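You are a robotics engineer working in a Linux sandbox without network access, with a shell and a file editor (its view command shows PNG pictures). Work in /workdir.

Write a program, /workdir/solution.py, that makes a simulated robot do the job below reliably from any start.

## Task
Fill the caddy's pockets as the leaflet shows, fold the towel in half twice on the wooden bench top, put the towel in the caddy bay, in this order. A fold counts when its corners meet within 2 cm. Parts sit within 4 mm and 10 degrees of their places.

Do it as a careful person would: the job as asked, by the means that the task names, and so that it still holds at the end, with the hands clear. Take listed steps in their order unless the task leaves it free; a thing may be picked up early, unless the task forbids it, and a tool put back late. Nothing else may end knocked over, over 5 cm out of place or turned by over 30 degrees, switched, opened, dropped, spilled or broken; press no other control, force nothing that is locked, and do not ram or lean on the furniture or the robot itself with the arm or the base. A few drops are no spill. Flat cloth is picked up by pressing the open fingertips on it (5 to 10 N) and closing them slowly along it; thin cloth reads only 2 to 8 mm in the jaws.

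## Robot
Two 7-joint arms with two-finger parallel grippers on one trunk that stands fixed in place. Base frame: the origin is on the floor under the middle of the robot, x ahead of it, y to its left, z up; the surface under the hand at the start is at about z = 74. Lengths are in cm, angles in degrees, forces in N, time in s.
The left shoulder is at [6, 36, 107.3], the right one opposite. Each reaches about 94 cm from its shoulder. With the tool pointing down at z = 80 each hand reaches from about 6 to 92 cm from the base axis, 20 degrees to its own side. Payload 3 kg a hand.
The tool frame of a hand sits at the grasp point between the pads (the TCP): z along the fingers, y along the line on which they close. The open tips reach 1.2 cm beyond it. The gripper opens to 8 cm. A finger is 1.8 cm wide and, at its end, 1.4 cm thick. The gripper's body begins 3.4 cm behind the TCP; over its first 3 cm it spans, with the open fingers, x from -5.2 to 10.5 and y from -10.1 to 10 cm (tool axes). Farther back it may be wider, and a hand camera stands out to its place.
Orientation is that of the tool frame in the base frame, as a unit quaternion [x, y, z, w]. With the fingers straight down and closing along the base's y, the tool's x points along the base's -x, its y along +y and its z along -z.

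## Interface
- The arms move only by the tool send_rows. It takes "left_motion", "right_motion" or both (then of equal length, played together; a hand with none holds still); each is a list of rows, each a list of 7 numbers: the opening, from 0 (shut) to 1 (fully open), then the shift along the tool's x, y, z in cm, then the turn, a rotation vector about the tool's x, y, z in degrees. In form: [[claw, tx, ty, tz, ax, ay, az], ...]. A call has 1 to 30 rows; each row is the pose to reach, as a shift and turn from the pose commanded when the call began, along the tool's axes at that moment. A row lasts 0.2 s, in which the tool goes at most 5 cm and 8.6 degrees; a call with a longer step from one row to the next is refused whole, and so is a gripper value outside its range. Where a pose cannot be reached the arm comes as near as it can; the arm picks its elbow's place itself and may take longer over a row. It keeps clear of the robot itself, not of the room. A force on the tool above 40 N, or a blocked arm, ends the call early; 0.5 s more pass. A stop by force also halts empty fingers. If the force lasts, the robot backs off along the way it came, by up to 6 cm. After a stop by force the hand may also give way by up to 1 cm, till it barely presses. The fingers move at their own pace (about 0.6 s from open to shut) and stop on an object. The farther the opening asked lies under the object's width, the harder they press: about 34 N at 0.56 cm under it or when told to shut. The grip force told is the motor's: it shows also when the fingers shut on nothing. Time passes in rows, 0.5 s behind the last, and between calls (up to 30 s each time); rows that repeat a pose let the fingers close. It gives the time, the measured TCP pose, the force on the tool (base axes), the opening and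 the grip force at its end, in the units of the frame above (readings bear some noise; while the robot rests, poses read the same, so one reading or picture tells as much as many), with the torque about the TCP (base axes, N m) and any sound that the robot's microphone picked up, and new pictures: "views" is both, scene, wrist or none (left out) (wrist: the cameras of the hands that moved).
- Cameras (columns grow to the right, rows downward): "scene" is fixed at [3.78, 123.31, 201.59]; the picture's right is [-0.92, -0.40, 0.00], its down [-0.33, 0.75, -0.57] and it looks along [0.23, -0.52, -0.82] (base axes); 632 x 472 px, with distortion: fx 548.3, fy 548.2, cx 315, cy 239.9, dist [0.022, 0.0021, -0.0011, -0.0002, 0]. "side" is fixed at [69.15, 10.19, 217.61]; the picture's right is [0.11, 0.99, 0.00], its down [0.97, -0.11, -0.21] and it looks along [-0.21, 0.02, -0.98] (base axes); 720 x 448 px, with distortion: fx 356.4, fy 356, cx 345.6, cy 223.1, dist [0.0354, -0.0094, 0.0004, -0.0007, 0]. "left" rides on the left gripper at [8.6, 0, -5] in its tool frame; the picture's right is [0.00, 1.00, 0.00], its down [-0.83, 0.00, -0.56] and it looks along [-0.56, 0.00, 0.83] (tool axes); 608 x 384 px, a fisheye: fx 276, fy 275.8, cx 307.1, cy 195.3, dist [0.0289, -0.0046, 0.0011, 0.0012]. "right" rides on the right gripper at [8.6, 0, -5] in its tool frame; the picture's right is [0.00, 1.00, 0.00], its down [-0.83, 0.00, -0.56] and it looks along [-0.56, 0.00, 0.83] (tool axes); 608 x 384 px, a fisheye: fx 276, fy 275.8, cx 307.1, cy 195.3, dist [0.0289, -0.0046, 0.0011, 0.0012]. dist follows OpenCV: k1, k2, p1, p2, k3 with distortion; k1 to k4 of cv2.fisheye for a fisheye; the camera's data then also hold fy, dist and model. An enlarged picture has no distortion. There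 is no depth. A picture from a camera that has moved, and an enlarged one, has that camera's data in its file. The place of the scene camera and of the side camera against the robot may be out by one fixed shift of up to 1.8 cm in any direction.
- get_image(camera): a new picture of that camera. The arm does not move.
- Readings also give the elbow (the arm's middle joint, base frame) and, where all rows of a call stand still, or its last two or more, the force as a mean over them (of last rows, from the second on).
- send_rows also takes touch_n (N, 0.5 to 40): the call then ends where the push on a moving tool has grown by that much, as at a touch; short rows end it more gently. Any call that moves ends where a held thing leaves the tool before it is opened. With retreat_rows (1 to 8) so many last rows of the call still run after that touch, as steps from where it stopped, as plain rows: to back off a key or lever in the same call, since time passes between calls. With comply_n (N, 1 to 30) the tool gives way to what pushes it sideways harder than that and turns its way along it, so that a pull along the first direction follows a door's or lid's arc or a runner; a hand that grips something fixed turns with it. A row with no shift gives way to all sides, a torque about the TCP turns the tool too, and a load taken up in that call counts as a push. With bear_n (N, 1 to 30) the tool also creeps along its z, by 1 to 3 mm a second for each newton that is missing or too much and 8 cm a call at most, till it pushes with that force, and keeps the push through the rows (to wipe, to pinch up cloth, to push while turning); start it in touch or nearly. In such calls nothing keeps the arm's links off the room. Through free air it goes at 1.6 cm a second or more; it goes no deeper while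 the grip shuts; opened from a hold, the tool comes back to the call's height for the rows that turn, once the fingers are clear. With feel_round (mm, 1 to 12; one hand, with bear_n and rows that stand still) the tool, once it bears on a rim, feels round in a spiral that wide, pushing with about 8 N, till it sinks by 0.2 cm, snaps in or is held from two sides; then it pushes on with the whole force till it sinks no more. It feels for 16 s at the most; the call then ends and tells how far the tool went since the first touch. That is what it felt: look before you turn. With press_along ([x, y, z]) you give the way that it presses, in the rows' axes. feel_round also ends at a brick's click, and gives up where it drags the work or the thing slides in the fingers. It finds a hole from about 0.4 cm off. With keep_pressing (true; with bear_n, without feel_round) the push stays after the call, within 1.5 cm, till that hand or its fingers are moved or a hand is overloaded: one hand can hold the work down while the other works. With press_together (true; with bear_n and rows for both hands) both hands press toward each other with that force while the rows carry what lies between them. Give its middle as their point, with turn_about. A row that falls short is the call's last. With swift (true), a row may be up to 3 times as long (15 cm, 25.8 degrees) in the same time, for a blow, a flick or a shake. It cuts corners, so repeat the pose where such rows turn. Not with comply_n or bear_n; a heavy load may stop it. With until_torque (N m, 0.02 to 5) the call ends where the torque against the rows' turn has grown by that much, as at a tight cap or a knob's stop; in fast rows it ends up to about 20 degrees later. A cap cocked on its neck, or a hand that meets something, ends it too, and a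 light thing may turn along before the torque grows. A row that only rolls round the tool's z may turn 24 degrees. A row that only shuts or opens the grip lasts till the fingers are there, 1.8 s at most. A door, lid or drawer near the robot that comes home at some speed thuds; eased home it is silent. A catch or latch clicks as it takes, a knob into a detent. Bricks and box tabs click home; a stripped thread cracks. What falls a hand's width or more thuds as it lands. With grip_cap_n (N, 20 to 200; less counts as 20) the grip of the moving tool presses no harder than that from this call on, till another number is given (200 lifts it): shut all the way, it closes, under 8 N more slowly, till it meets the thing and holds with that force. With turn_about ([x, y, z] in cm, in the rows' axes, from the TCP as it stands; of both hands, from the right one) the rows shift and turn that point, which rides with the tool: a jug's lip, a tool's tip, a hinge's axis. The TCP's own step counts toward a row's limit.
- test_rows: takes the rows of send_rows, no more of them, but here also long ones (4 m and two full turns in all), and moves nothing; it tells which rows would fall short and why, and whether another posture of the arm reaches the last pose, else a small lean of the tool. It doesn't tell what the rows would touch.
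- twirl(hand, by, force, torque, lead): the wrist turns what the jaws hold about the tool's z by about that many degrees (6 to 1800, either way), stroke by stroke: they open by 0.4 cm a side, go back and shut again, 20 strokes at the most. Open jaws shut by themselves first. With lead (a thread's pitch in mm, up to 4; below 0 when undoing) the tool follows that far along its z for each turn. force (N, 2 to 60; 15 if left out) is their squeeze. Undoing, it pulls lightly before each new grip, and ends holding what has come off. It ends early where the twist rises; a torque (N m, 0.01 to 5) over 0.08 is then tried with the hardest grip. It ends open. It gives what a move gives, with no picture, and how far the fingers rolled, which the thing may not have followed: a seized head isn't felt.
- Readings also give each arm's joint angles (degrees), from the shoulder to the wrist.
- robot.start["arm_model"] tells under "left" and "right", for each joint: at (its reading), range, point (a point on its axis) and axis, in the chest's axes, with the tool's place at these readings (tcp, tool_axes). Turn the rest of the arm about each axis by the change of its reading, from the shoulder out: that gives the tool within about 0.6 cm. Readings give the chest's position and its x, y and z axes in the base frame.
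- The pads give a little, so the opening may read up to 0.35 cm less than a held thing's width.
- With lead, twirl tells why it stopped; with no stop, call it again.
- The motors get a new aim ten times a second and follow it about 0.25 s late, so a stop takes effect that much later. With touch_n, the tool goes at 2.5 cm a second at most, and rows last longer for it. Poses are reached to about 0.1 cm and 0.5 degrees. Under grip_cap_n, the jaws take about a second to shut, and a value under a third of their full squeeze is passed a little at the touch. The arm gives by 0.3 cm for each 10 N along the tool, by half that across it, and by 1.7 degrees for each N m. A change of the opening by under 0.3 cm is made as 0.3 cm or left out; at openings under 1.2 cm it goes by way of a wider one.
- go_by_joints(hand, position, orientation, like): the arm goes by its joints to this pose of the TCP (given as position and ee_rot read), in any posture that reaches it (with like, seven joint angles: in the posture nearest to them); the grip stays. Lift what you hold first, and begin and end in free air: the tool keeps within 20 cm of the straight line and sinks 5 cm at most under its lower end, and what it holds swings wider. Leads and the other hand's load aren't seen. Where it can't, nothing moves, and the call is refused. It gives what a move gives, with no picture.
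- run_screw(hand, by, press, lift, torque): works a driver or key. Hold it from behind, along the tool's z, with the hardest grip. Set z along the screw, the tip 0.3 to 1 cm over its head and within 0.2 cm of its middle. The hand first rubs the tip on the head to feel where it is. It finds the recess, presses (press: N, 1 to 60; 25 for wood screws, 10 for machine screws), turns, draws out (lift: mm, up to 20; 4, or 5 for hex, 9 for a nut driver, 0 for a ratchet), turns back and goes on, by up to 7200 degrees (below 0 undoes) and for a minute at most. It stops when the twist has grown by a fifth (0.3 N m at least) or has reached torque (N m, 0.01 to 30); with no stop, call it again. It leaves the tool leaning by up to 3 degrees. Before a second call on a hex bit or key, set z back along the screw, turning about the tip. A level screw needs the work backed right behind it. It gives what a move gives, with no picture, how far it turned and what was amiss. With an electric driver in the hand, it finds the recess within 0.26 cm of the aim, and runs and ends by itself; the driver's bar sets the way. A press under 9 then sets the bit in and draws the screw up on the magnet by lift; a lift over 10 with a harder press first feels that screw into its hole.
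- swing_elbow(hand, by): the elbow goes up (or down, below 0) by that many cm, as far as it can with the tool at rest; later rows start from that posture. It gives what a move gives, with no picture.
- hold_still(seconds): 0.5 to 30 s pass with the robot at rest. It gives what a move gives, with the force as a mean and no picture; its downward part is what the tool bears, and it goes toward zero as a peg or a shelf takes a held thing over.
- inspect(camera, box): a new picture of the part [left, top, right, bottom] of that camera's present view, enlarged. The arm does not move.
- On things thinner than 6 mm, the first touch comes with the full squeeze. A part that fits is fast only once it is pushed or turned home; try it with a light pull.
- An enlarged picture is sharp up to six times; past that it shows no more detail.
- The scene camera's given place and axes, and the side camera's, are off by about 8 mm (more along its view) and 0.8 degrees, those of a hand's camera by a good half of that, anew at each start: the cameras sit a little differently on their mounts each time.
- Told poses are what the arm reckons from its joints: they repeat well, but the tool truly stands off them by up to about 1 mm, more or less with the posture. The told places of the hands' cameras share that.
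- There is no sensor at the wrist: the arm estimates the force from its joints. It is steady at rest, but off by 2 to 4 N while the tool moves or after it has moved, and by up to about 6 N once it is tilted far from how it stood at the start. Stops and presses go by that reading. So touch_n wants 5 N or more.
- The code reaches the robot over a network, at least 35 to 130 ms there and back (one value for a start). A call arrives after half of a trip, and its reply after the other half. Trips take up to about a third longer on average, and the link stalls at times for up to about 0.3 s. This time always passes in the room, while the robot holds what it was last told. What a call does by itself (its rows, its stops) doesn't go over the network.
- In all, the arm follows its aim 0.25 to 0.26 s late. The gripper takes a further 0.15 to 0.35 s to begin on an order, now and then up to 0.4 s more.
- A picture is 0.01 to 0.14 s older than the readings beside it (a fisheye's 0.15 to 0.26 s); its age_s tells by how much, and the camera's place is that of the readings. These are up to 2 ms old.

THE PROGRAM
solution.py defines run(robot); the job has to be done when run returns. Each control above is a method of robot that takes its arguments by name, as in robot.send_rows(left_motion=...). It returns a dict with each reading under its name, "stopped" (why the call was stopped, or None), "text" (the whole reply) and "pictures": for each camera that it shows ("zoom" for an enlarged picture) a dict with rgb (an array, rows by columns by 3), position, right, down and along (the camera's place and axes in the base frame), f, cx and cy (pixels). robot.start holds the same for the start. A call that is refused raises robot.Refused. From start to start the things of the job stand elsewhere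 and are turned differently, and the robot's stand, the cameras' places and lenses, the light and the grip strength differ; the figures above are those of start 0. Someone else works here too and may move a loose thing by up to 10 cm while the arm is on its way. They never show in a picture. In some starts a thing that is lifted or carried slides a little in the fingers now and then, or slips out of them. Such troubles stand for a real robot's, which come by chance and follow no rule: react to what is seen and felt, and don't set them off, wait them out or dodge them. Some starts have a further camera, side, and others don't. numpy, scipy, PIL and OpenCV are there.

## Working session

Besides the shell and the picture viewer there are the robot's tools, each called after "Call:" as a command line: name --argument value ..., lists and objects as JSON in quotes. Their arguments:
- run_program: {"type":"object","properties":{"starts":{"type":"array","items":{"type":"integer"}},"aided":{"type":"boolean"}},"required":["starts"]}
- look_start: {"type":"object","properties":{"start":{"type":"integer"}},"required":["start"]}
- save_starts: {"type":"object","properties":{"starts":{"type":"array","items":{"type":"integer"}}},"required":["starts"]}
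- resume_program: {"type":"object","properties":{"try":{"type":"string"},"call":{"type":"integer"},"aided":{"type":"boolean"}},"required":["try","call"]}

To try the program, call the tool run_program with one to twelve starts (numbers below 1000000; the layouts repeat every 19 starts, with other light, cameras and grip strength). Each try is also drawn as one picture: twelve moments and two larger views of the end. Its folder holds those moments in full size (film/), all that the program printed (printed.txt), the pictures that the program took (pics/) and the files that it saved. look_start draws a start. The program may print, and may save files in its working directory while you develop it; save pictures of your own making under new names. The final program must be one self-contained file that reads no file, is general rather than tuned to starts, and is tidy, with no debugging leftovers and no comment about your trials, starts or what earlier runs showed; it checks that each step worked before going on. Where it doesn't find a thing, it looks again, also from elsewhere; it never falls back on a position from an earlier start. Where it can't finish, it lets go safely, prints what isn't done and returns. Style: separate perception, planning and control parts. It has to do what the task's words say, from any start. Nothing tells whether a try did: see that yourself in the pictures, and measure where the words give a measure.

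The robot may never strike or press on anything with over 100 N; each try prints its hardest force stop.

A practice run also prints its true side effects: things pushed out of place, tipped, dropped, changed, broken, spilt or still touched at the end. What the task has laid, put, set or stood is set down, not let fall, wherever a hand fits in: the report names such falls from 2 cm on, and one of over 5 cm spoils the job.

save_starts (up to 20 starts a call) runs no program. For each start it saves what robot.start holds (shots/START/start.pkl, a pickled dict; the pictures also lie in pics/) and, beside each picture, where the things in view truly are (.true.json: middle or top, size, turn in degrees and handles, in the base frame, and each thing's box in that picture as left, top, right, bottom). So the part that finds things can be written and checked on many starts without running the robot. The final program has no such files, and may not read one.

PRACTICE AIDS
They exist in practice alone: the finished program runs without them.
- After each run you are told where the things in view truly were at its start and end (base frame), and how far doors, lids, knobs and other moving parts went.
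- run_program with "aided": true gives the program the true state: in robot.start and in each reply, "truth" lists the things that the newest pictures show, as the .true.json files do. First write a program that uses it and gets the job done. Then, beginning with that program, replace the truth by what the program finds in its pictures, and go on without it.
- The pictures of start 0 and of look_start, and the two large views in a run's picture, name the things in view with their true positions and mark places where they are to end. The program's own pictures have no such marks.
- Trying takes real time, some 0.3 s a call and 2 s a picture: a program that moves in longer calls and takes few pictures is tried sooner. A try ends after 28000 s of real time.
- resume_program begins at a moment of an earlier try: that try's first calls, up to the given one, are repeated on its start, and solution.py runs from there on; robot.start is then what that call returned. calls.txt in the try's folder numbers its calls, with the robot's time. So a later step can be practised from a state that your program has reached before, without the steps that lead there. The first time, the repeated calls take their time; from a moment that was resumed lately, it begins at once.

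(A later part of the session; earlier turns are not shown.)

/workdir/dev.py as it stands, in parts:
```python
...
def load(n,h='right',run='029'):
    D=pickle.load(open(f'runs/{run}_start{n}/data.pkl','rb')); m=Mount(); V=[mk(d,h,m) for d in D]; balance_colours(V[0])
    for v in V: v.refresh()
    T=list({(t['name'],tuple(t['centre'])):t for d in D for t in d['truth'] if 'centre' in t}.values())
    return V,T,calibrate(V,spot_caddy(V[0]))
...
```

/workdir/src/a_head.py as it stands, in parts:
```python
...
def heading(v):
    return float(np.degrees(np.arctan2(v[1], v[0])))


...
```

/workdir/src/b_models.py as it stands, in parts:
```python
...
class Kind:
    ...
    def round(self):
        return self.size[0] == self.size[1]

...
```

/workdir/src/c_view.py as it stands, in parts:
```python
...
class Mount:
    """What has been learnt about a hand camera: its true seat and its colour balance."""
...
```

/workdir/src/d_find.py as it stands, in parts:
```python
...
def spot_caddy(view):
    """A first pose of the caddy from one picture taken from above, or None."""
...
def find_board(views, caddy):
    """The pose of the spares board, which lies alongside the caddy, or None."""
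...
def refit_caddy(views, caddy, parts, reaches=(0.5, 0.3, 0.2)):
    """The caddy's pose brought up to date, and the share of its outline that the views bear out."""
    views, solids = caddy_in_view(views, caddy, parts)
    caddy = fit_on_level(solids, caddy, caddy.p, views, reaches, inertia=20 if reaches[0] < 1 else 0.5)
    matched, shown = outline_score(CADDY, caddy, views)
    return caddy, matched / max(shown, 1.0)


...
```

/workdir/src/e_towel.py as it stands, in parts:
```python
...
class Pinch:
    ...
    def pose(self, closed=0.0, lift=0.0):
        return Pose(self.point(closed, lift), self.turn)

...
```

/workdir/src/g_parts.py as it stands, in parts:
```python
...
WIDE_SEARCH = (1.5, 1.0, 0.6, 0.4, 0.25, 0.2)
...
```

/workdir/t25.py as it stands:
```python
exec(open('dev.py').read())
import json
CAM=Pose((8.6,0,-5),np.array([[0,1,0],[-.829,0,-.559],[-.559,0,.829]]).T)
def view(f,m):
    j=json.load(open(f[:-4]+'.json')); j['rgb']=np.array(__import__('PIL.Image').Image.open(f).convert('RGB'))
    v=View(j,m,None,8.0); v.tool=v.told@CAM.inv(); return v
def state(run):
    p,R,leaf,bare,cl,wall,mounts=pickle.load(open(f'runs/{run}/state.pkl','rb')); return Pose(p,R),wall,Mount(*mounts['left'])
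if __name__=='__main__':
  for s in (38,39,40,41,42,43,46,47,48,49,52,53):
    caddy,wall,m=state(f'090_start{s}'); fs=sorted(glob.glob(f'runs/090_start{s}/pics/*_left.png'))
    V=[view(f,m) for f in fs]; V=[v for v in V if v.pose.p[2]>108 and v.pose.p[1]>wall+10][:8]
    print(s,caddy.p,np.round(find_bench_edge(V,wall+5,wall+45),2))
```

```bash
cd /workdir && cat src/d_find.py
```

```text
# ======================================================================================
# Perception: the caddy and the parts
# ======================================================================================

GROUND = np.stack(np.meshgrid(np.arange(22, 90, 0.5), np.arange(-75, 85, 0.5), [TABLE], indexing='ij'), -1)[:, :, 0]
PART_COLOURS = ('green', 'purple', 'yellow', 'red', 'blue')


@dataclass(eq=False)
class Part:
    kind: Kind
    pose: Pose
    sunk: float = 0.0           # how deep it stands in a hole
    quality: float = 0.0        # the share of its outline that the pictures bear out
    examined: bool = False      # it has been looked at from close by since it last moved

    @property
    def solids(self):
        return self.kind.above(self.sunk)

    @property
    def centre(self):
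        return self.pose(self.kind.middle)

    @property
    def tilt(self):
        return angle_between(self.pose.R[:, 2], Z)


@dataclass(eq=False)
class Scene:
    """What is known to stand on the benches."""
    caddy: Pose
    board: Pose = None
    leaflet: Pose = None
    bare: np.ndarray = None     # per cell of GROUND: was the bare bench seen there?
    clutter: np.ndarray = None  # per cell of GROUND: does something without a model stand there?
    parts: list = field(default_factory=list)

    def goal(self, pocket):
        """The pose of a pocket's part when it is home."""
        return self.caddy @ Pose((*pocket[1], CADDY_FLOOR), turn(Z, -90))

    def holds(self, pocket, part):
        """Does the part sit in this pocket, the right way round?"""
        distance, angle = self.goal(pocket).gap(part.pose)
        return part.kind is pocket[0] and distance < 0.45 and (part.tilt if part.kind.round else angle) < 10

    def is_filled(self, pocket):
        return any(self.holds(pocket, part) for part in self.parts)

    def is_home(self, part):
        return any(self.holds(pocket, part) for pocket in POCKETS)

    def move_caddy(self, pose):
        """Take over a new pose of the caddy, with the parts that are in it."""
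        for part in [part for part in self.parts if self.is_home(part)]:
            part.pose = pose @ self.caddy.inv() @ part.pose
        self.caddy = pose

    def fixtures(self):
        """The things that parts may rest on, as (solid, pose)."""
        return [(s, self.caddy) for s in CADDY_BODY] + [(s, self.board) for s in BOARD if self.board]

    def holes(self, kind):
        """Where a kind of part fits in: the middle of each hole's floor, and its depth."""
        holes = [(self.goal(pocket).p, FOAM_TOP - CADDY_FLOOR) for pocket in POCKETS if pocket[0] is kind]
        if kind is CELL and self.board:
            holes += [(self.board((*middle, BOARD_TOP)), BLOCK_TOP - BOARD_TOP) for middle in BLOCK_HOLES]
        return holes

    def height_under(self, points):
        """The height of the highest surface under some points."""
        heights = [TABLE]
        for solid, pose in self.fixtures():
            local, low, high = pose.inv()(points)[:, :2], solid.corners.min(0), solid.corners.max(0)
            if ((local > low[:2]) & (local < high[:2])).all(1).any():
                heights.append(TABLE + high[2])
        return max(heights)


def slid(pose, x, pivot):
    """A pose shifted by x[:2] in the level plane and turned by x[2] (radians) about an upright axis."""
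    spin = turn(Z, np.degrees(x[2]))
    return Pose(pivot + spin @ (pose.p - pivot) + (x[0], x[1], 0), spin @ pose.R)


def fit_on_level(solids, pose, pivot, views, reaches, spacing=0.3, inertia=0.5):
    """Fit a thing that keeps its height and tilt. With inertia it stays put where the views tell little."""
    cameras = [v.pose for v in views]
    x = fit_outlines(solids, lambda x: (slid(pose, x, pivot), cameras), 3, views, reaches, spacing,
                     lambda x: x * (1, 1, 4) * inertia)
    return slid(pose, x, pivot)


def from_above(view, colour, height=0.0):
    """A colour class resampled on the GROUND grid, at some height over the bench."""
    return sample(view.colour(colour), view.project(GROUND + height * Z))


def on_ground(grid, points):
    """Look up a GROUND grid at some points."""
    return sample(np.float32(grid), (np.asarray(points) - GROUND[0, 0])[..., 1::-1] * 2)


def largest_patch(mask):
    labels, count = ndimage.label(mask)
    return labels == 1 + np.argmax(np.bincount(labels.ravel())[1:]) if count else mask


def match_pattern(layers, angles, least):
    """The level pose at which some GROUND grids agree best with their patterns (functions of x and y), or None."""
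    offsets = GROUND[:97, :97] - GROUND[48, 48]
    best, pose = least, None
    for angle in angles:
        x, y, _ = np.moveaxis(offsets @ turn(Z, angle), -1, 0)
        score = sum(cv2.filter2D(grid, -1, np.float32(pattern(x, y)), borderType=cv2.BORDER_CONSTANT)
                    for grid, pattern in layers) / 4
        if score.max() > best:
            best, pose = score.max(), Pose(GROUND.reshape(-1, 3)[score.argmax()], turn(Z, angle))
    return pose


def spot_caddy(view):
    """A first pose of the caddy from one picture taken from above, or None."""
    def bay(x, y):
        return 2.0 * ((abs(x) < 15.3) & (abs(y) < 14.2)) - ((abs(x) < 17.5) & (abs(y) < 16.5)) - strip(x, y)

    def strip(x, y):
        return (abs(x) < 14.9) & (abs(y + 10) < 3.8)

    return match_pattern([(from_above(view, 'orange', CADDY_RIM), bay), (from_above(view, 'foam', FOAM_TOP), strip)],
                         range(0, 360, 3), least=300)


def find_board(views, caddy):
    """The pose of the spares board, which lies alongside the caddy, or None."""
    def plate(x, y):
        return 2.0 * ((abs(x + 2) < 12.8) & (abs(y) < 4.5)) - ((abs(x + 2) < 15) & (abs(y) < 6))

    brown = np.mean([from_above(v, 'brown', BOARD_TOP) - from_above(v, 'wood', BOARD_TOP) for v in views], axis=0)
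    brown[GROUND[..., 0] < BENCH_EDGE + 1] = 0
    guesses = [match_pattern([(brown, plate)], [heading(caddy.R[:, 0]) + a], least=40) for a in range(-20, 21, 4)]
    boards = [fit_on_level(BOARD[:1], guess, guess.p, views, (1.0, 0.6, 0.3), 0.6) for guess in guesses if guess]
    return max(boards, key=lambda board: outline_score(BOARD[:1], board, views)[0], default=None)


def find_leaflet(views, caddy):
    """The pose of the leaflet behind the caddy, or None."""
    white = np.max([from_above(v, 'white') for v in views], axis=0) > 0.5
    wood = np.max([from_above(v, 'wood') for v in views], axis=0) > 0.5
    behind = (GROUND[..., 0] > caddy.p[0] + 15.5) & (GROUND[..., 1] > caddy.p[1] - 24)
    points = GROUND[largest_patch(ndimage.binary_opening(white & ~wood & behind, iterations=2))]
    if len(points) < 400:
        return None
    front = points[:, 0].min()
    return Pose((front, points[points[:, 0] < front + 10, 1].min(), TABLE))


def map_benches(views, scene):
    """Note where the benches are bare, and where things without a model stand on them."""
    scene.bare = np.max([from_above(v, c) for v in views for c in ('wood', 'glare', 'grey')], axis=0) > 0.5
    known = np.zeros(scene.bare.shape, bool)
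    for solid, pose in scene.fixtures() + [(s, scene.leaflet) for s in LEAFLET if scene.leaflet]:
        local = pose.inv()(GROUND)[..., :2]
        known |= ((local > solid.corners.min(0)[:2] - 3) & (local < solid.corners.max(0)[:2] + 3)).all(-1)
    for part in scene.parts:
        known |= np.linalg.norm((GROUND - part.centre)[..., :2], axis=-1) < 6
    seen = np.max([sample(v.clear, v.project(GROUND)) for v in views], axis=0) > 0.5
    scene.clutter = ndimage.binary_opening(seen & ~scene.bare & ~known & (GROUND[..., 0] > BENCH_EDGE + 1), iterations=2)


def caddy_in_view(views, caddy, parts):
    """The views with some parts blanked out, and the pieces of the caddy that they leave to be seen."""
    things = [part.pose(1.05 * part.kind.corners) for part in parts]
    floors = [floor for floor, pocket in zip(POCKET_FLOORS, POCKETS)
              if all(np.linalg.norm(caddy((*pocket[1], CADDY_FLOOR)) - part.pose.p) > 1.5 for part in parts)]
    return [view.without(things) for view in views], CADDY + floors


def calibrate(views, caddy, parts=(), inertia=0.0):
    """Find the camera's true seat on its mount, and the caddy's pose, from the caddy's outlines."""
    masked, solids = caddy_in_view(views, caddy, parts)

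    def state(x):
        return slid(caddy, x, caddy.p), [v.told.nudged(x[3:]) for v in views]

    def prior(x):
        return x * (inertia, inertia, 10 * inertia, 2, 2, 2, 100, 100, 100)

    rough = fit_outlines(CADDY, state, 9, masked, (3, 2.5, 2, 1.5, 1, 0.7, 0.5), 0.6, prior)
    x = rough + fit_outlines(solids, lambda x: state(rough + x), 9, masked,
                             (0.4, 0.3, 0.25, 0.2), 0.4, lambda x: prior(rough + x))
    views[0].mount.error = x[3:]
    for view in views:
        view.refresh()
    return state(x)[0]


def refit_caddy(views, caddy, parts, reaches=(0.5, 0.3, 0.2)):
    """The caddy's pose brought up to date, and the share of its outline that the views bear out."""
    views, solids = caddy_in_view(views, caddy, parts)
    caddy = fit_on_level(solids, caddy, caddy.p, views, reaches, inertia=20 if reaches[0] < 1 else 0.5)
    matched, shown = outline_score(CADDY, caddy, views)
    return caddy, matched / max(shown, 1.0)


def evidence(view, colour, caddy):
    """Per pixel: 1 for a part's own colour, 0 where something else may hide it, below 0 for the background."""
    own, unsure = view.colour(colour), np.max([view.colour(c) for c in PART_COLOURS], axis=0)
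    if colour == 'black':
        # The foam and the floor under the bench are dark as well; against the foam, bright metal tells.
        foam = view.region(caddy([(x, y, FOAM_TOP) for x in range(-15, 16, 5) for y in (-14.2, -5.8)]))
        rows, cols = own.shape
        uv = np.stack(np.meshgrid(np.arange(0, cols, 4), np.arange(0, rows, 4)), -1)
        bench = cv2.resize(np.float32(view.on_plane(uv, TABLE)[..., 0] > BENCH_EDGE), (cols, rows))
        unsure = np.max([unsure, own, view.colour('grey')], axis=0)
        own = np.where(foam > 0, view.colour('grey'), own * bench)
    return own - 0.7 * (view.clear - np.maximum(unsure, own))


def vote_for_places(views, colours, caddy, low, high, step=0.5):
    """For each colour, the points in space that most views show in that colour, best first."""
    axes = [np.arange(a, b, step) for a, b in zip(low, high)]
    grid = np.stack(np.meshgrid(*axes, indexing='ij'), -1)
    votes = {c: np.zeros(grid.shape[:3], np.float32) for c in colours}
    for view in views:
        uv = view.project(grid)
        for colour in colours:
            votes[colour] += sample(evidence(view, colour, caddy), uv)
    places = {}
    for colour, volume in votes.items():
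        volume = ndimage.gaussian_filter(volume, 0.5 / step)
        places[colour] = []
        while len(places[colour]) < 6 and volume.max() > 0.7:
            peak = np.unravel_index(np.argmax(volume), volume.shape)
            near = np.linalg.norm(grid - grid[peak], axis=-1)
            labels, _ = ndimage.label((volume > 0.7 * volume[peak]) & (near < 7))
            blob = labels == labels[peak]
            places[colour].append(grid[blob].mean(0))
            volume[ndimage.binary_dilation(blob, iterations=3) | (near < 1.5)] = 0
    return places


def resting_turns(kind):
    """Orientations in which a part may be met: standing, leaning or lying."""
    if kind.round:
        tips = [(turn(X, 45), 360), (turn(X, 90), 360)]
        return [np.eye(3)] + [turn(Z, a) @ tip for tip, span in tips for a in range(0, span, 30)]
    tips = [(np.eye(3), 180), (turn(X, 35), 360), (turn(X, 90), 360), (turn(Y, 90), 360), (turn(Y, 35), 360)]
    return [turn(Z, a) @ tip for tip, span in tips for a in range(0, span, 30)]


def fit_freely(part, views, reaches, spacing=0.4):
    middle, cameras = Pose(part.kind.middle), [v.pose for v in views]

    def placed(x):
        return (part.pose @ middle).nudged(x) @ middle.inv()

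    x = fit_outlines(part.solids, lambda x: (placed(x), cameras), 6, views, reaches, spacing,
                     lambda x: x * (0.5, 0.5, 0.5, 1.5, 1.5, 1.5))
    return replace(part, pose=placed(x))


def fit_level(part, views, reaches):
    return replace(part, pose=fit_on_level(part.solids, part.pose, part.centre, views, reaches))


def fit_held(kind, held, views):
    """The pose of a part in the tool frame, and its quality. It may have slid, or also pitched, in the jaws."""
    tool, cameras = views[0].tool, [v.pose for v in views]

    def slipped(x):
        return Pose(x[:3], turn(Y, np.degrees(x[3]))) @ held

    fits, narrow, wide = [], (0.3, 0.2, 0.12), (1.0, 0.7, 0.4, 0.2, 0.12)
    for reaches, stiffness, handicap in ((narrow, 1e5, 0.0), (wide, 1e5, 0.04), (wide, 300, 0.1)):
        x = fit_outlines(kind.solids, lambda x: (tool @ slipped(x), cameras), 4, views, reaches, 0.15,
                         lambda x: x * (40, 10, 40, stiffness))
        fits.append((rated(Part(kind, tool @ slipped(x)), views).quality - handicap, slipped(x)))
    LOG('   fits', [(round(q, 2), (f.p - held.p).round(2).tolist(), round(f.gap(held)[1], 1)) for q, f in fits])  # DEV
    return max(fits, key=lambda fit: fit[0])


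def settled(part, scene):
    """The ways in which a nearly level part may rest: exactly level, on a surface or in a hole."""
    kind, up = part.kind, part.pose.R.T @ Z
    level = [Z, -Z, unit(up * (1, 1, 0))] if kind.round else [Z, -Z, X, -X, Y, -Y]
    nearest = max(level, key=lambda axis: axis @ up)
    lean = angle_between(nearest, up)
    if lean > 20:
        return []
    R = part.pose.R @ turn(np.cross(nearest, up), lean)
    pose = Pose(part.centre - R @ kind.middle, R)
    corners = pose(kind.corners)
    rests = [(scene.height_under(part.centre + share * (corners - part.centre)), 0.0) for share in (0.0, 0.7)]
    holes = [(floor[2], depth) for floor, depth in scene.holes(kind) if np.linalg.norm((floor - pose.p)[:2]) < 0.7]
    if nearest[2] > 0.5 and holes:
        rests = holes
    foot = corners[:, 2].min()
    return [Part(kind, pose.shifted(Z * (height - foot)), sunk) for height, sunk in set(rests)
            if height - 1.2 < foot < height + 1.2 + sunk]


def mark_score(mark, colour, pose, view):
    """Positive where a picture shows a part's mark in its place, negative where it is missing."""
    frame, (rows, cols) = pose @ mark.frame, mark.pattern.shape
    spare = 2
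    u, v = np.meshgrid((np.arange(-spare, cols + spare) + 0.5) / cols - 0.5,
                       0.5 - (np.arange(-spare, rows + spare) + 0.5) / rows)
    uv = view.project(frame(np.stack([u * mark.size[0], v * mark.size[1], 0 * u], -1)))
    facing = frame.R[:, 2] @ unit(view.pose.p - frame.p)
    rgb = sample(view.rgb, uv)
    foreign = max(colour_map(rgb, other).mean() for other in PART_COLOURS if other != colour)
    if facing < 0.3 or sample(view.clear, uv).min() < 0.5 or colour_map(rgb, colour).mean() < 0.2 or foreign > 0.08:
        return 0.0      # it is turned away, or something stands before it
    light = rgb[..., 0] + rgb[..., 1]
    match = cv2.matchTemplate(light, cv2.GaussianBlur(mark.pattern, (0, 0), 0.7), cv2.TM_CCOEFF_NORMED).max()
    strength = ramp(light.std() / light.mean(), 0.02, 0.08)
    return (match * strength - 0.3) * facing * min(view.pixels_per_cm(frame.p) / 10, 3)


def likeness(part, views):
    """How well the pictures bear a part out, with its outlines and its mark."""
    under = max(TABLE - 0.3 - part.pose(part.kind.corners)[:, 2].min(), 0)
    upside_down = part.pose.R[2, 2] < -0.5
    marks = sum(mark_score(mark, part.kind.colour, part.pose, view) for mark in part.kind.marks for view in views)
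    return outline_score(part.solids, part.pose, views)[0] + 20 * marks - 20 * under - 6 * upside_down


def lookalikes(part):
    """The poses of a part that have nearly the same outline."""
    kind = part.kind
    spins = [0] if kind.round else [0, 180]
    tips = [0, 90, 180, 270] if kind in (FUSES, SERVO) else [0, 180]
    pivot = Pose(kind.solids[0].corners.mean(0))
    return [Part(kind, part.pose @ pivot @ Pose(R=turn(Y, tip) @ turn(Z, spin)) @ pivot.inv())
            for tip in tips for spin in spins]


def polish(part, views, scene):
    """Settle which way round a roughly placed part is and what it rests on: (likeness, finely fitted part)."""
    ranked = []
    for other in lookalikes(part):
        other = fit_freely(other, views, (0.5, 0.3, 0.2))
        ranked.append((likeness(other, views), other))
    ranked.sort(key=lambda entry: -entry[0])
    for _, other in ranked[:3]:
        for level in settled(other, scene):
            favour = 0.12 if level.pose.gap(other.pose)[1] < 8 else 0.05
            level = fit_level(level, views, (0.8, 0.4, 0.2))
            ranked.append((likeness(level, views) + favour * abs(ranked[0][0]), level))
    score, best = max(ranked, key=lambda entry: entry[0])
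    return score, rated(best, views)


def rated(part, views):
    matched, shown = outline_score([s for s in part.solids[:2] if s.colour], part.pose, views)
    return replace(part, quality=matched / max(shown, 8.0))


def fit_part(kind, place, views, scene, guesses=()):
    """The part of this kind whose main colour lies about a place."""
    anchor = kind.solids[0].corners.mean(0)
    parts = [Part(kind, Pose(place - R @ anchor, R)) for R in resting_turns(kind)]
    for reaches, spacing, keep in (((1.2, 0.8), 0.8, 10), ((0.8, 0.5, 0.3), 0.5, 10)):
        parts = [fit_freely(part, views, reaches, spacing) for part in parts]
        parts.sort(key=lambda part: -outline_score(kind.solids[:1], part.pose, views, reaches[-1] / 2, spacing)[0])
        parts = parts[:keep]
    level = [part for part in parts if settled(part, scene)]
    starts = dict.fromkeys([*guesses, parts[0], *level[:1]])
    return max((polish(part, views, scene) for part in starts), key=lambda entry: entry[0])[1]


def find_parts(views, wanted, scene, low, high):
    """Look within a box of space for the wanted kinds of parts, apart from those that the scene has."""
    places = vote_for_places(views, {kind.colour for kind in wanted}, scene.caddy, low, high)
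    parts = []
    for kind in dict.fromkeys(wanted):
        found, count = [], wanted.count(kind)
        for place in places[kind.colour]:
            if sum(part.quality > 0.5 for part in found) == count:
                break
            part = fit_part(kind, place, views, scene)
            if part.quality > 0.35 and all(np.linalg.norm(part.centre - p.centre) > 1.8 for p in found + scene.parts):
                found.append(part)
        parts += sorted(found, key=lambda part: -part.quality)[:count]
    return parts
```

```bash
cd /workdir && cat src/g_parts.py; sed -n '/^BOARD/,/^[A-Z_]* = /p;/cell/Ip' src/b_models.py | head -30
```

```text
# ======================================================================================
# The job, first step: the parts go into their pockets
# ======================================================================================

WIDE_SEARCH = (1.5, 1.0, 0.6, 0.4, 0.25, 0.2)
PARKING = {'left': Pose((36, 62, 106), tool_turn(0)), 'right': Pose((36, -45, 106), tool_turn(0))}


class Kitting:
    """Fills the caddy's pockets with the right hand."""
    hand = 'right'

    def __init__(self, arms):
        self.arms, self.scene, self.planner = arms, None, None

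    # ---- looking

    def fly(self, end, opening=None, load=None):
        """Move over everything to a pose; load is a part in the jaws and its grip."""
        start = self.arms.pose(self.hand)
        points = hand_points(OPEN)
        if load:
            points = np.vstack([points, load[1].frame.inv()(part_points(load[0].kind))])
        relief = Relief(self.scene, without=load[:1] if load else ())
        up, across, _ = flight(self.hand, start, end, relief, points)
        return self.arms.follow({self.hand: [Step(up), Step(across, opening)]})

    def view_from(self, target, yaw, slant, distance):
        pose = viewpoint(self.hand, target, yaw, slant, distance)
        if self.scene and self.scene.clutter is not None:
            self.fly(pose, OPEN)
        else:
            self.arms.go(self.hand, pose, opening=OPEN)
        return self.arms.look(self.hand)

    def sight_caddy(self):
        """A picture from above that shows the caddy, and the caddy's rough pose."""
        for y in (-12, 10, -34):
            view = self.view_from(vec(50, y, TABLE), 0, 20, 42)
            if self.scene is None:
                balance_colours(view)
            caddy = spot_caddy(view)
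            if caddy:
                return view, caddy
        raise Stuck('the caddy was not found')

    def survey(self, side=0.0):
        """Look at the caddy and the spares from five sides and bring the scene up to date."""
        first, caddy = self.sight_caddy()
        middle = caddy((0, -20, 2)) + side * Y
        views = [first] + [self.view_from(middle + offset, *angles) for offset, *angles in
                           (((0, 0, 0), -60, 40, 32), ((-9, -1, 0), 30, 12, 27),
                            ((0, -2, 0), 90, 48, 32), ((11, -1, 0), 130, 15, 27))]
        if self.scene is None:
            self.scene = Scene(calibrate(views, caddy))
            self.scene.leaflet = find_leaflet(views, self.scene.caddy)
            self.planner = MovePlanner(self.hand, self.scene, functools.partial(self.arms.can_reach, self.hand))
        else:
            self.scene.move_caddy(refit_caddy(views, caddy, [], WIDE_SEARCH)[0])
        scene = self.scene
        scene.board = find_board(views, scene.caddy)
        known = [rated(fit_level(part, views, (0.5, 0.3, 0.2)), views) if scene.is_home(part)
                 else polish(part, views, scene)[1] for part in scene.parts]
        scene.parts = [part for part in known if part.quality > 0.4]
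        missing = [kind for kind, _, _ in POCKETS]
        for part in scene.parts:
            missing.remove(part.kind)
        if missing:
            y = scene.caddy.p[1]
            scene.parts += find_parts(views, missing, scene, (26, y - 52 + min(side, 0), TABLE + 0.3),
                                      (80, y + 15 + max(side, 0), TABLE + 9))
        map_benches(views, scene)
        LOG('survey', scene.caddy, 'mount', self.arms.mounts['right'].error, *[f'\n    {p.kind.name} {p.centre} T{p.tilt:.0f} y{heading(p.pose.R[:, 0]):.0f} q{p.quality:.2f} {"home" * scene.is_home(p)}' for p in scene.parts])  # DEV

    def examine(self, part):
        """Look at a part from both its ends and from above. Tells whether it is still there."""
        along = heading(part.pose.R[:, 2] if part.tilt > 10 else part.pose.R[:, 1])
        middle = middle_yaw(self.hand, part.centre)
        yaws = sorted((middle + wrap(along + offset - middle) for offset in (0, 180)),
                      reverse=yaw_and_lean(self.hand, self.arms.pose(self.hand))[0] > middle)
        views = [self.view_from(part.centre, yaw, slant, 21)
                 for yaw, slant in ((yaws[0], 45), (np.mean(yaws), 20), (yaws[1], 45))]
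        seen = fit_part(part.kind, part.centre, views, self.scene, [part])
        LOG('examined', part.kind.name, seen.centre, f'T{seen.tilt:.0f} q{seen.quality:.2f}', seen.pose, 'moved', np.round(seen.pose.gap(part.pose), 2), TRUE(self.arms, seen))  # DEV
        part.pose, part.sunk, part.examined = seen.pose, seen.sunk, seen.quality > 0.4
        return part.examined

    def choose_part(self, pocket):
        """The part that is to go into a pocket: one that stands upright and near it, if there is a choice."""
        for side in (0, -15, 15, None):
            spares = [p for p in self.scene.parts if p.kind is pocket[0] and not self.scene.is_home(p)]
            if spares or side is None:
                goal = self.scene.goal(pocket).p
                return min(spares, key=lambda p: p.tilt + np.linalg.norm(p.centre - goal), default=None)
            self.survey(side)

    # ---- handling

    def take(self, move):
        """Grip a part, after a last look at it. Tells whether it is in the jaws."""
        arms, hand, part, stop = self.arms, self.hand, move.part, move.take
        hover = stop.tool.shifted(7 * way_in(stop.tool))
        if not self.fly(hover, stop.opening):
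            return False
        view = arms.look(hand)
        seen = rated(fit_level(part, [view], (0.6, 0.3, 0.2)), [view])
        shift = np.linalg.norm(seen.centre - part.centre)
        LOG('hover', seen.centre - part.centre, f'turn {seen.pose.gap(part.pose)[1]:.1f} q{seen.quality:.2f}', TRUE(arms, seen))  # DEV
        if seen.quality < (0.15 if part.examined else 0.3) or shift > 0.7:
            return False
        tool = seen.pose @ part.pose.inv() @ stop.tool if seen.quality > 0.35 else stop.tool
        arms.go(hand, tool.shifted(7 * way_in(tool)))
        arms.go(hand, tool, touch_n=8)
        if np.linalg.norm(arms.pose(hand).p - tool.p) < 0.4:
            width = arms.set_jaws(hand, 0)
            LOG('gripped', width, 'of', move.grip.width, 'off', arms.pose(hand).p - tool.p, arms.force(hand))  # DEV
            if abs(width - move.grip.width + 0.15) < 0.5:
                return True
            arms.set_jaws(hand, stop.opening)
        arms.go(hand, hover, speed=2)
        return False

    def measure_grip(self, move):
        """The grip as the camera shows it, or None if the part is gone; the caddy is checked on the way."""
        arms, hand, kind = self.arms, self.hand, move.part.kind
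        if arms.width(hand) < 1.0:
            return None
        view = arms.look(hand)
        held = move.grip.frame.inv()
        close = arms.look_closer(hand, view, (view.tool @ held)(kind.corners))
        quality, fitted = fit_held(kind, held, [close])
        LOG('held', fitted.p - held.p, f'pitch {rotvec(fitted.R @ held.R.T)[1]:.1f} q{quality:.2f} w{arms.width(hand)}', TRUE(arms, Part(kind, view.tool @ fitted)))  # DEV
        if move.pocket:
            parts = [Part(kind, view.tool @ fitted)] + [part for part in self.scene.parts if part is not move.part]
            caddy, share = refit_caddy([view], self.scene.caddy, parts)
            LOG('caddy', caddy.p - self.scene.caddy.p, f'{heading(caddy.R[:, 0]):.2f} q{share:.2f}')  # DEV
            if share < 0.3:
                caddy, share = refit_caddy([view], spot_caddy(view) or caddy, parts, WIDE_SEARCH)
            if share >= 0.3:
                self.scene.move_caddy(caddy)
        return replace(move.grip, frame=fitted.inv()) if quality > 0.25 else move.grip

    def carry(self, move):
        """Bring a held part over its destination, planning anew if it has turned in the jaws."""
        for _ in range(3):
            self.fly(move.leave.tool, load=(move.part, move.grip))
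            grip = self.measure_grip(move)
            if grip is None:
                return None
            move = self.planner.revised(move, grip, self.arms.pose(self.hand)) or replace(move, grip=grip, pocket=None)
            tool = self.arms.pose(self.hand)
            if np.linalg.norm((tool.p - move.leave.tool.p)[:2]) < 1.0 and tool.gap(move.leave.tool)[1] < 10:
                break
        return move

    def seat(self, move):
        """Lower a held part into its pocket. Tells whether it went in."""
        arms, hand = self.arms, self.hand
        in_caddy = self.scene.caddy.inv() @ move.leave.part
        drop = (move.leave.tool.p - move.leave.part(move.grip.frame.p))[2]
        depth = FOAM_TOP - CADDY_FLOOR

        def tool_at(height):
            return (self.scene.caddy @ in_caddy @ move.grip.frame).shifted(Z * height)

        for _ in range(3):
            arms.go(hand, Pose((*tool_at(0).p[:2], arms.pose(hand).p[2]), tool_at(0).R), tool_at(depth + 0.7), speed=2)
            move.grip = self.measure_grip(move)
            if move.grip is None:
                return False
            arms.go(hand, tool_at(depth + 0.4))
            arms.go(hand, tool_at(drop), speed=0.4, touch_n=7)
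            if arms.pose(hand).p[2] - tool_at(0).p[2] > 0.9:
                p0 = arms.pose(hand).p  # DEV
                arms.follow({hand: [Step(rows=3)]}, bear_n=8, feel_round=4)
                LOG('FEEL', move.part.kind.name, 'depth', round(p0[2] - tool_at(0).p[2], 2), 'went', arms.pose(hand).p - p0, [l for l in arms.reply['text'].split('\n') if 'fe' in l or 'stop' in l])  # DEV
            short = arms.pose(hand).p[2] - tool_at(drop).p[2]
            LOG('seat short', round(short, 2), arms.pose(hand).p - tool_at(drop).p, arms.force(hand))  # DEV
            if short + drop < 0.9:
                return True
        arms.go(hand, tool_at(depth + 1))
        return False

    def let_go(self, move):
        arms, hand = self.arms, self.hand
        arms.set_jaws(hand, arms.width(hand) + 0.85)
        arms.go(hand, arms.pose(hand).shifted(5 * Z), speed=2)

    def set_down(self, move):
        self.arms.go(self.hand, move.leave.tool.shifted(Z), speed=2)
        self.arms.go(self.hand, move.leave.tool.shifted(-0.05 * Z), speed=0.3, touch_n=6)
        self.let_go(move)
        move.part.pose, move.part.sunk, move.part.examined = move.leave.part, 0.0, False

    def perform(self, move):
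        """Carry out a move. Tells whether the part is seen to be where it should be afterwards."""
        move = self.take(move) and self.carry(move)
        if not move:
            return False
        part, pocket = move.part, move.pocket
        if pocket and not self.seat(move):
            move = move.grip and self.planner.revised(replace(move, pocket=None), move.grip, self.arms.pose(self.hand))
            move = move and self.carry(move)
            if not move:
                return False
            pocket = None
        if not pocket:
            self.set_down(move)
            return self.examine(part)
        self.let_go(move)
        view = self.arms.look(self.hand)
        part.pose, part.sunk = self.scene.goal(pocket), FOAM_TOP - CADDY_FLOOR
        self.scene.move_caddy(refit_caddy([view], self.scene.caddy, self.scene.parts)[0])
        seen = rated(fit_level(part, [view], (0.5, 0.3, 0.2)), [view])
        LOG('placed', part.kind.name, seen.centre - part.centre, f'q{seen.quality:.2f}', TRUE(self.arms, seen))  # DEV
        return seen.quality > 0.3 and self.scene.holds(pocket, seen)

    def clear_the_row(self):
        """Stand up the parts that lie close to the pockets while there is still room to grip them."""
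        for part in list(self.scene.parts):
            if part.tilt > 25 and (self.scene.caddy.inv()(part.centre))[1] > -19.5 and self.examine(part):
                move = self.planner.move_part(part, None)
                if move and not self.perform(move):
                    return self.survey()

    def fill(self, pocket):
        """Bring a part into a pocket, by as many moves and new looks as it takes."""
        patience = 8
        while patience > 0 and not self.scene.is_filled(pocket):
            part = self.choose_part(pocket)
            if self.scene.is_filled(pocket) or part is None:
                return
            there = part.tilt < 3 or part.examined or self.examine(part)
            move = there and self.planner.next_move(part, pocket)
            patience -= 4 if move is None else 1
            if not (move and self.perform(move)):
                LOG('NO MOVE' if move is None else 'FAILED', part.kind.name)  # DEV
                self.survey()

    def run(self):
        """Fill all pockets, and return the names of the parts that are not in them in the end."""
        self.arms.go('left', PARKING['left'])
        self.survey()
        self.clear_the_row()
        for _ in range(2):
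            for pocket in POCKETS:
                self.fill(pocket)
            self.survey()
            missing = [pocket[0].name for pocket in POCKETS if not self.scene.is_filled(pocket)]
            if not missing:
                break
        return missing
CELL = Kind('cell', (2.1, 2.1, 6.9), [cylinder(2.08, (0, 6.88), 'purple')],
           (CELL, (7.7, -8.05), (2.26,)),
           (CELL, (7.7, -11.95), (2.26,)),
# The spares board has a block with two holes for cells at its +x end.
BOARD_TOP, BLOCK_TOP = 1.1, 2.5
BOARD = [box((-14.8, 10.7), 9.0, (0, BOARD_TOP), 'brown'), box((10.7, 14.8), 9.0, (0, BLOCK_TOP))]
```

```bash
cd /workdir && cat > t44.py <<'E'
exec(open('t25.py').read().split("if __name__")[0])
import sys
for s in sys.argv[1:]:
    run=f'101_start{s}'
    p,R,leaf,bare,cl,wall,mounts=pickle.load(open(f'runs/{run}/state.pkl','rb')); m=Mount(*mounts['right'])
    fs=sorted(glob.glob(f'runs/{run}/pics/*_right.png')); V=[view(f,m) for f in fs]
    firsts=[i for i,v in enumerate(V) if np.linalg.norm(v.pose.p-(35.6,-12,113.5))<1.5]
    out=[]
    for i in firsts:
        vs=V[i:i+5]; c=spot_caddy(vs[0])
        if not c or len(vs)<5: continue
        c=refit_caddy(vs,c,[],WIDE_SEARCH)[0]; b=find_board(vs,c)
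        out.append(b and (b.p[:2].round(1).tolist(),round(heading(b.R[:,0]),1)))
    print(s,out,flush=True)
E
python t44.py 77 76 79 80 81 82 84 85 87 89 90 94; grep -n "BLOCK_HOLES" src/b_models.py; for s in 76 79 80 81 82 84 85 87 89 90 94; do echo "== $s $(grep -c 'FEEL' runs/101_start$s/log.txt) $(grep -c 'FAILED' runs/101_start$s/log.txt) $(grep -c 'NO MOVE' runs/101_start$s/log.txt) $(grep -E '^    cell' runs/101_start$s/log.txt | grep -v home | awk '{print}' | sed 's/ \+/ /g' | cut -c7-36 | tr '\n' ';')"; done
```

```text
77 [([50.5, -13.5], -0.6), ([50.4, -13.6], -1.8), ([50.4, -13.3], -0.8)]
76 [([50.6, -13.2], 0.1), ([50.5, -13.2], 0.2)]
79 [([50.3, -13.0], -3.3), ([50.3, -12.7], -2.4)]
80 [([50.5, -13.3], 0.3), ([50.3, -13.3], 0.4), ([50.4, -13.4], 0.3)]
81 [([50.4, -13.2], -0.6), ([50.4, -13.2], -0.5)]
82 [([50.5, -13.2], 0.2), ([50.4, -13.7], -2.0), ([50.4, -13.4], -0.8), ([50.5, -13.6], -1.1)]
84 [([50.5, -23.2], 0.1), ([50.4, -23.2], 0.1)]
85 [([50.4, -3.3], -0.1), ([50.4, -3.3], -0.2)]
87 [([50.4, -13.2], -0.3), ([50.4, -13.3], -0.3)]
89 [([50.3, -13.1], -1.4), ([50.3, -13.2], -1.6)]
90 [([50.4, -24.1], -0.6), ([50.3, -24.1], -0.5)]
94 [([50.2, -13.6], -2.0), ([50.2, -13.3], -1.0)]
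152:BLOCK_HOLES = [(12.4, -2.2), (12.4, 2.2)]
== 76 1 0 0 [ 63.02 -15.25 78.55] T0 y148 ;[ 62.96 -10.85 78.55] T0 y-163;
== 79 1 0 0 [ 69.49 -16.77 75.04] T90 y87 ;[ 54.36 -11.16 78.55] T0 y-11 ;
== 80 1 1 0 [ 69.78 -12.88 75.04] T90 y89 ;[ 47.24 -21.72 75.04] T90 y5 q;
== 81 1 0 0 [ 62.92 -10.95 78.55] T0 y102 ;[ 62.84 -15.37 78.55] T0 y-8 q;
== 82 0 1 0 [ 54.4 -17.48 78.55] T0 y79 q0;[58.56 -8.75 78.55] T0 y-45 q0;
== 84 0 0 0 [ 53.56 -18.9 78.55] T0 y7 q0.;[ 62.95 -20.71 78.55] T0 y22 q;
== 85 0 0 0 [ 49.02 -11.27 75.04] T90 y179;[54.43 3.74 77.49] T49 y-150 q;
== 87 0 0 0 [48.08 -9. 78.55] T0 y-179 q0.;[ 62.95 -10.98 78.55] T0 y-100;
== 89 1 0 0 [ 62.81 -11.09 78.55] T0 y29 q;[ 47.1 -17.21 78.55] T0 y-61 q;
== 90 1 0 0 [ 50.83 -16.6 76.91] T50 y176 ;[ 62.93 -22.01 78.55] T0 y73 q;
== 94 1 0 0 [ 52.65 -16.85 78.55] T0 y-48 ;[ 62.59 -15.58 78.55] T0 y-9 q;
```

```bash
cd /workdir && grep -n "holes" src/*.py | cut -c1-150; for s in 76 79 80 81 89 90 94; do grep -A1 'FEEL' runs/101_start$s/log.txt | cut -c1-150; done; for s in 80 82; do echo == $s; grep -B6 -A1 FAILED runs/101_start$s/log.txt | cut -c1-220; done; grep -h "placed" runs/101_start*/log.txt | sed 's/ \+/ /g' | awk '{print}' | cut -d' ' -f2- | cut -c1-110 | sort | awk 'NR%3==0'
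```

```text
src/b_models.py:149:# The spares board has a block with two holes for cells at its +x end.
src/d_find.py:67:    def holes(self, kind):
src/d_find.py:69:        holes = [(self.goal(pocket).p, FOAM_TOP - CADDY_FLOOR) for pocket in POCKETS if pocket[0] is kind]
src/d_find.py:71:            holes += [(self.board((*middle, BOARD_TOP)), BLOCK_TOP - BOARD_TOP) for middle in BLOCK_HOLES]
src/d_find.py:72:        return holes
src/d_find.py:299:    holes = [(floor[2], depth) for floor, depth in scene.holes(kind) if np.linalg.norm((floor - pose.p)[:2]) < 0.7]
src/d_find.py:300:    if nearest[2] > 0.5 and holes:
src/d_find.py:301:        rests = holes
src/d_towel.py:50:    mask = ndimage.binary_fill_holes(largest_patch(masks.any(0) & (masks | ~seen).all(0)))
[359] FEEL motor depth 1.91 went [-0.15 -0.17 -1.87] ['stopped in row 3 (right hand): it sank and bears again, or is held from two sides; the commande
[359] seat short 0.04 [-0.18 -0.16  0.04] [-2.   -0.66  3.67]
[329] FEEL motor depth 1.88 went [-0.1   0.09 -1.76] ['stopped in row 3 (right hand): it sank and bears again, or is held from two sides; the commande
[329] seat short 0.12 [-0.05  0.05  0.12] [-0.75 -0.56  2.46]
[435] FEEL motor depth 1.97 went [-0.12 -0.1  -1.88] ['stopped in row 3 (right hand): it sank and bears again, or is held from two sides; the commande
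[435] seat short 0.09 [-0.09  0.04  0.09] [-1.31 -0.61  1.63]
[310] FEEL motor depth 1.79 went [ 0.04  0.01 -1.72] []
[310] seat short 0.07 [ 0.08 -0.02  0.07] [ 0.14 -0.13  5.41]
[371] FEEL motor depth 1.8 went [ 0.   -0.07 -1.76] []
[371] seat short 0.04 [ 0.   -0.02  0.04] [-1.29 -0.16  5.75]
[335] FEEL motor depth 1.93 went [-0.12 -0.07 -1.87] ['stopped in row 3 (right hand): it sank and bears again, or is held from two sides; the commande
[335] seat short 0.06 [-0.11 -0.1   0.06] [ 0.67 -1.06  3.75]
[342] FEEL motor depth 1.78 went [-0.15  0.04 -1.75] ['stopped in row 3 (right hand): it sank and bears again, or is held from two sides; the commande
[342] seat short 0.03 [-0.09 -0.02  0.03] [ 0.51 -1.12  3.05]
== 80
[480] placed fuse case [0.03 0.05 0.  ] q0.52 | err [-0.01  0.06  0.  ] T0.0/0 y0.0
[483] plan grease pot HOME grip 0.17 take 0.39 leave 0.24 <[0.  0.  4.3] yaw 180.0 z [ 0.  0. -1.]> w 3.34 open 5.14 
    take <[ 53.51 -16.2   79.4 ] yaw -105.0 z [ 0. -0. -1.]> leave <[42.86 -0.93 78.9 ] yaw -150.0 z [ 0.  0. -1.]> drop 0.0
[489] hover [ 0.   -0.04  0.  ] turn 0.9 q0.57 | err [ 0.01 -0.14 -0.02] T0.0/0 y151.2
[495] gripped 3.13 of 3.34 off [-0.01 -0.04  0.04] [-0.25  1.46 -1.17]
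[499]    257.7 stopped in row 7 (right hand): the held thing left the tool; the commanded pose is now the measured one r [45.03 -3.94 84.27] F[-0.5 -0.1 -1.3] w0.0 [[3.71, 8.18]]
[499] FAILED grease pot
[532] survey <[50.25  9.09 74.  ] yaw 0.3 z [0. 0. 1.]> mount [-0.53 -0.04  0.36 -0.    0.   -0.  ] 
== 82
    take <[ 70.09 -22.59  75.8 ] yaw -44.2 z [-0.29  0.28 -0.91]> leave <[ 62.  -29.5  78.3] yaw -140.0 z [-0.7  -0.59 -0.41]> drop 0.0
[237] hover [ 0.36 -0.01  0.  ] turn 3.6 q0.30 | err [ 0.27 -0.01 -0.  ] T90.0/90 y-0.8
[243] gripped 3.53 of 3.6 off [-0.    0.01 -0.06] [ 0.78  0.26 -1.18]
[260]    fits [(np.float64(0.14), [-0.0, 0.06, -0.02], np.float64(0.0)), (np.float64(0.18), [0.02, -0.22, 0.12], np.float64(0.0)), (np.float64(0.12), [0.02, -0.22, 0.12], np.float64(0.1))]
[260] held [ 0.02 -0.22  0.12] pitch -0.0 q0.18 w3.5 | err [ 0.05 -0.2   0.01] T0.2/0 y101.9
[289] examined motor [ 61.96 -29.51  76.6 ] T0 q0.38 <[ 61.96 -29.51  74.  ] yaw 33.5 z [0. 0. 1.]> moved [0.04 6.49] | err [-0.04 -0.01  0.  ] T0.0/0 y95.5
[289] FAILED motor
[329] survey <[50.42  9.13 74.  ] yaw 0.3 z [0. 0. 1.]> mount [-0.21 -0.4   1.02 -0.01  0.01 -0.  ] 
placed battery pack [-0.01 -0.2 0. ] q0.92 | err [ 0.19 -0.29 0. ] T0.0/0 y0.4
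placed battery pack [-0.06 -0.19 0. ] q0.89 | err [ 0.09 -0.28 0. ] T0.0/0 y0.2
placed battery pack [-0.09 0.01 0. ] q0.80 | err [-0.32 -0.09 0. ] T0.0/0 y0.3
placed battery pack [0.04 0.06 0. ] q0.90 | err [-0.01 0.24 0. ] T0.0/0 y0.6
placed cell [-0.02 -0.05 0. ] q0.74 | err [ 0.01 -0.08 -0.06] T0.0/0 y86.5
placed cell [-0.03 -0.14 0. ] q0.70 | err [ 0.02 -0.36 -0.06] T0.0/0 y-43.1
placed cell [-0.05 -0.21 0. ] q0.78 | err [-0.07 -0.06 -0.06] T0.0/0 y-6.9
placed cell [-0.13 -0.07 0. ] q0.93 | err [-0.07 0.1 -0.06] T0.0/0 y101.9
placed cell [-0.16 -0.08 0. ] q0.91 | err [-0.24 -0. -0.06] T0.0/0 y55.2
placed cell [-0.24 -0.07 0. ] q0.92 | err [-0.34 -0.01 -0.06] T0.0/0 y-101.9
placed cell [-0.27 -0.05 0. ] q0.94 | err [-0.26 -0.1 -0.06] T0.0/0 y14.7
placed cell [0.09 0.07 0. ] q0.74 | err [-0.04 0.14 -0.06] T0.0/0 y47.7
placed fuse case [-0.04 -0.05 0. ] q0.66 | err [-0.02 -0.05 0. ] T0.0/0 y0.3
placed fuse case [-0.11 -0.12 0. ] q0.97 | err [-0.13 0.05 0. ] T0.0/0 y-0.3
placed fuse case [-0.17 0.04 0. ] q0.93 | err [-0.12 -0.07 -0. ] T0.0/0 y-0.1
placed fuse case [0.03 0.05 0. ] q0.52 | err [-0.01 0.06 0. ] T0.0/0 y0.0
placed grease pot [-0.03 -0.02 0. ] q0.48 | err [-0.2 0.38 -0.02] T0.0/0 y38.0
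placed grease pot [-0.1 -0.14 0. ] q0.58 | err [-0.08 -0.12 -0.03] T0.0/0 y62.0
placed grease pot [-0.14 0.01 0. ] q0.55 | err [-0.06 -0.41 -0.03] T0.0/0 y16.7
placed grease pot [0.06 0.02 0. ] q0.61 | err [ 0.1 0.19 -0.03] T0.0/0 y37.8
placed motor [ 0.09 -0.02 0. ] q0.45 | err [0.04 0.1 0. ] T0.0/0 y-134.8
placed motor [-0.08 0. 0. ] q0.38 | err [-0.31 -0.02 0. ] T0.0/0 y-4.1
placed motor [-0.1 -0.05 0. ] q0.46 | err [-0.22 -0.16 0. ] T0.0/0 y-20.0
placed motor [-0.13 -0.09 0. ] q0.48 | err [-0.25 -0.32 0. ] T0.0/0 y-17.9
placed servo [ 0.11 -0.07 0. ] q0.52 | err [ 0.11 0.23 -0.04] T0.0/0 y-0.4
placed servo [-0.05 -0.06 0. ] q0.61 | err [-0.04 0.06 -0.04] T0.0/0 y-1.0
placed servo [0.02 0.05 0. ] q0.54 | err [ 0.04 -0.12 -0.04] T0.0/0 y-0.4
placed servo [0.07 0.06 0. ] q0.52 | err [-0.14 -0.36 -0.04] T0.0/0 y-0.4
```

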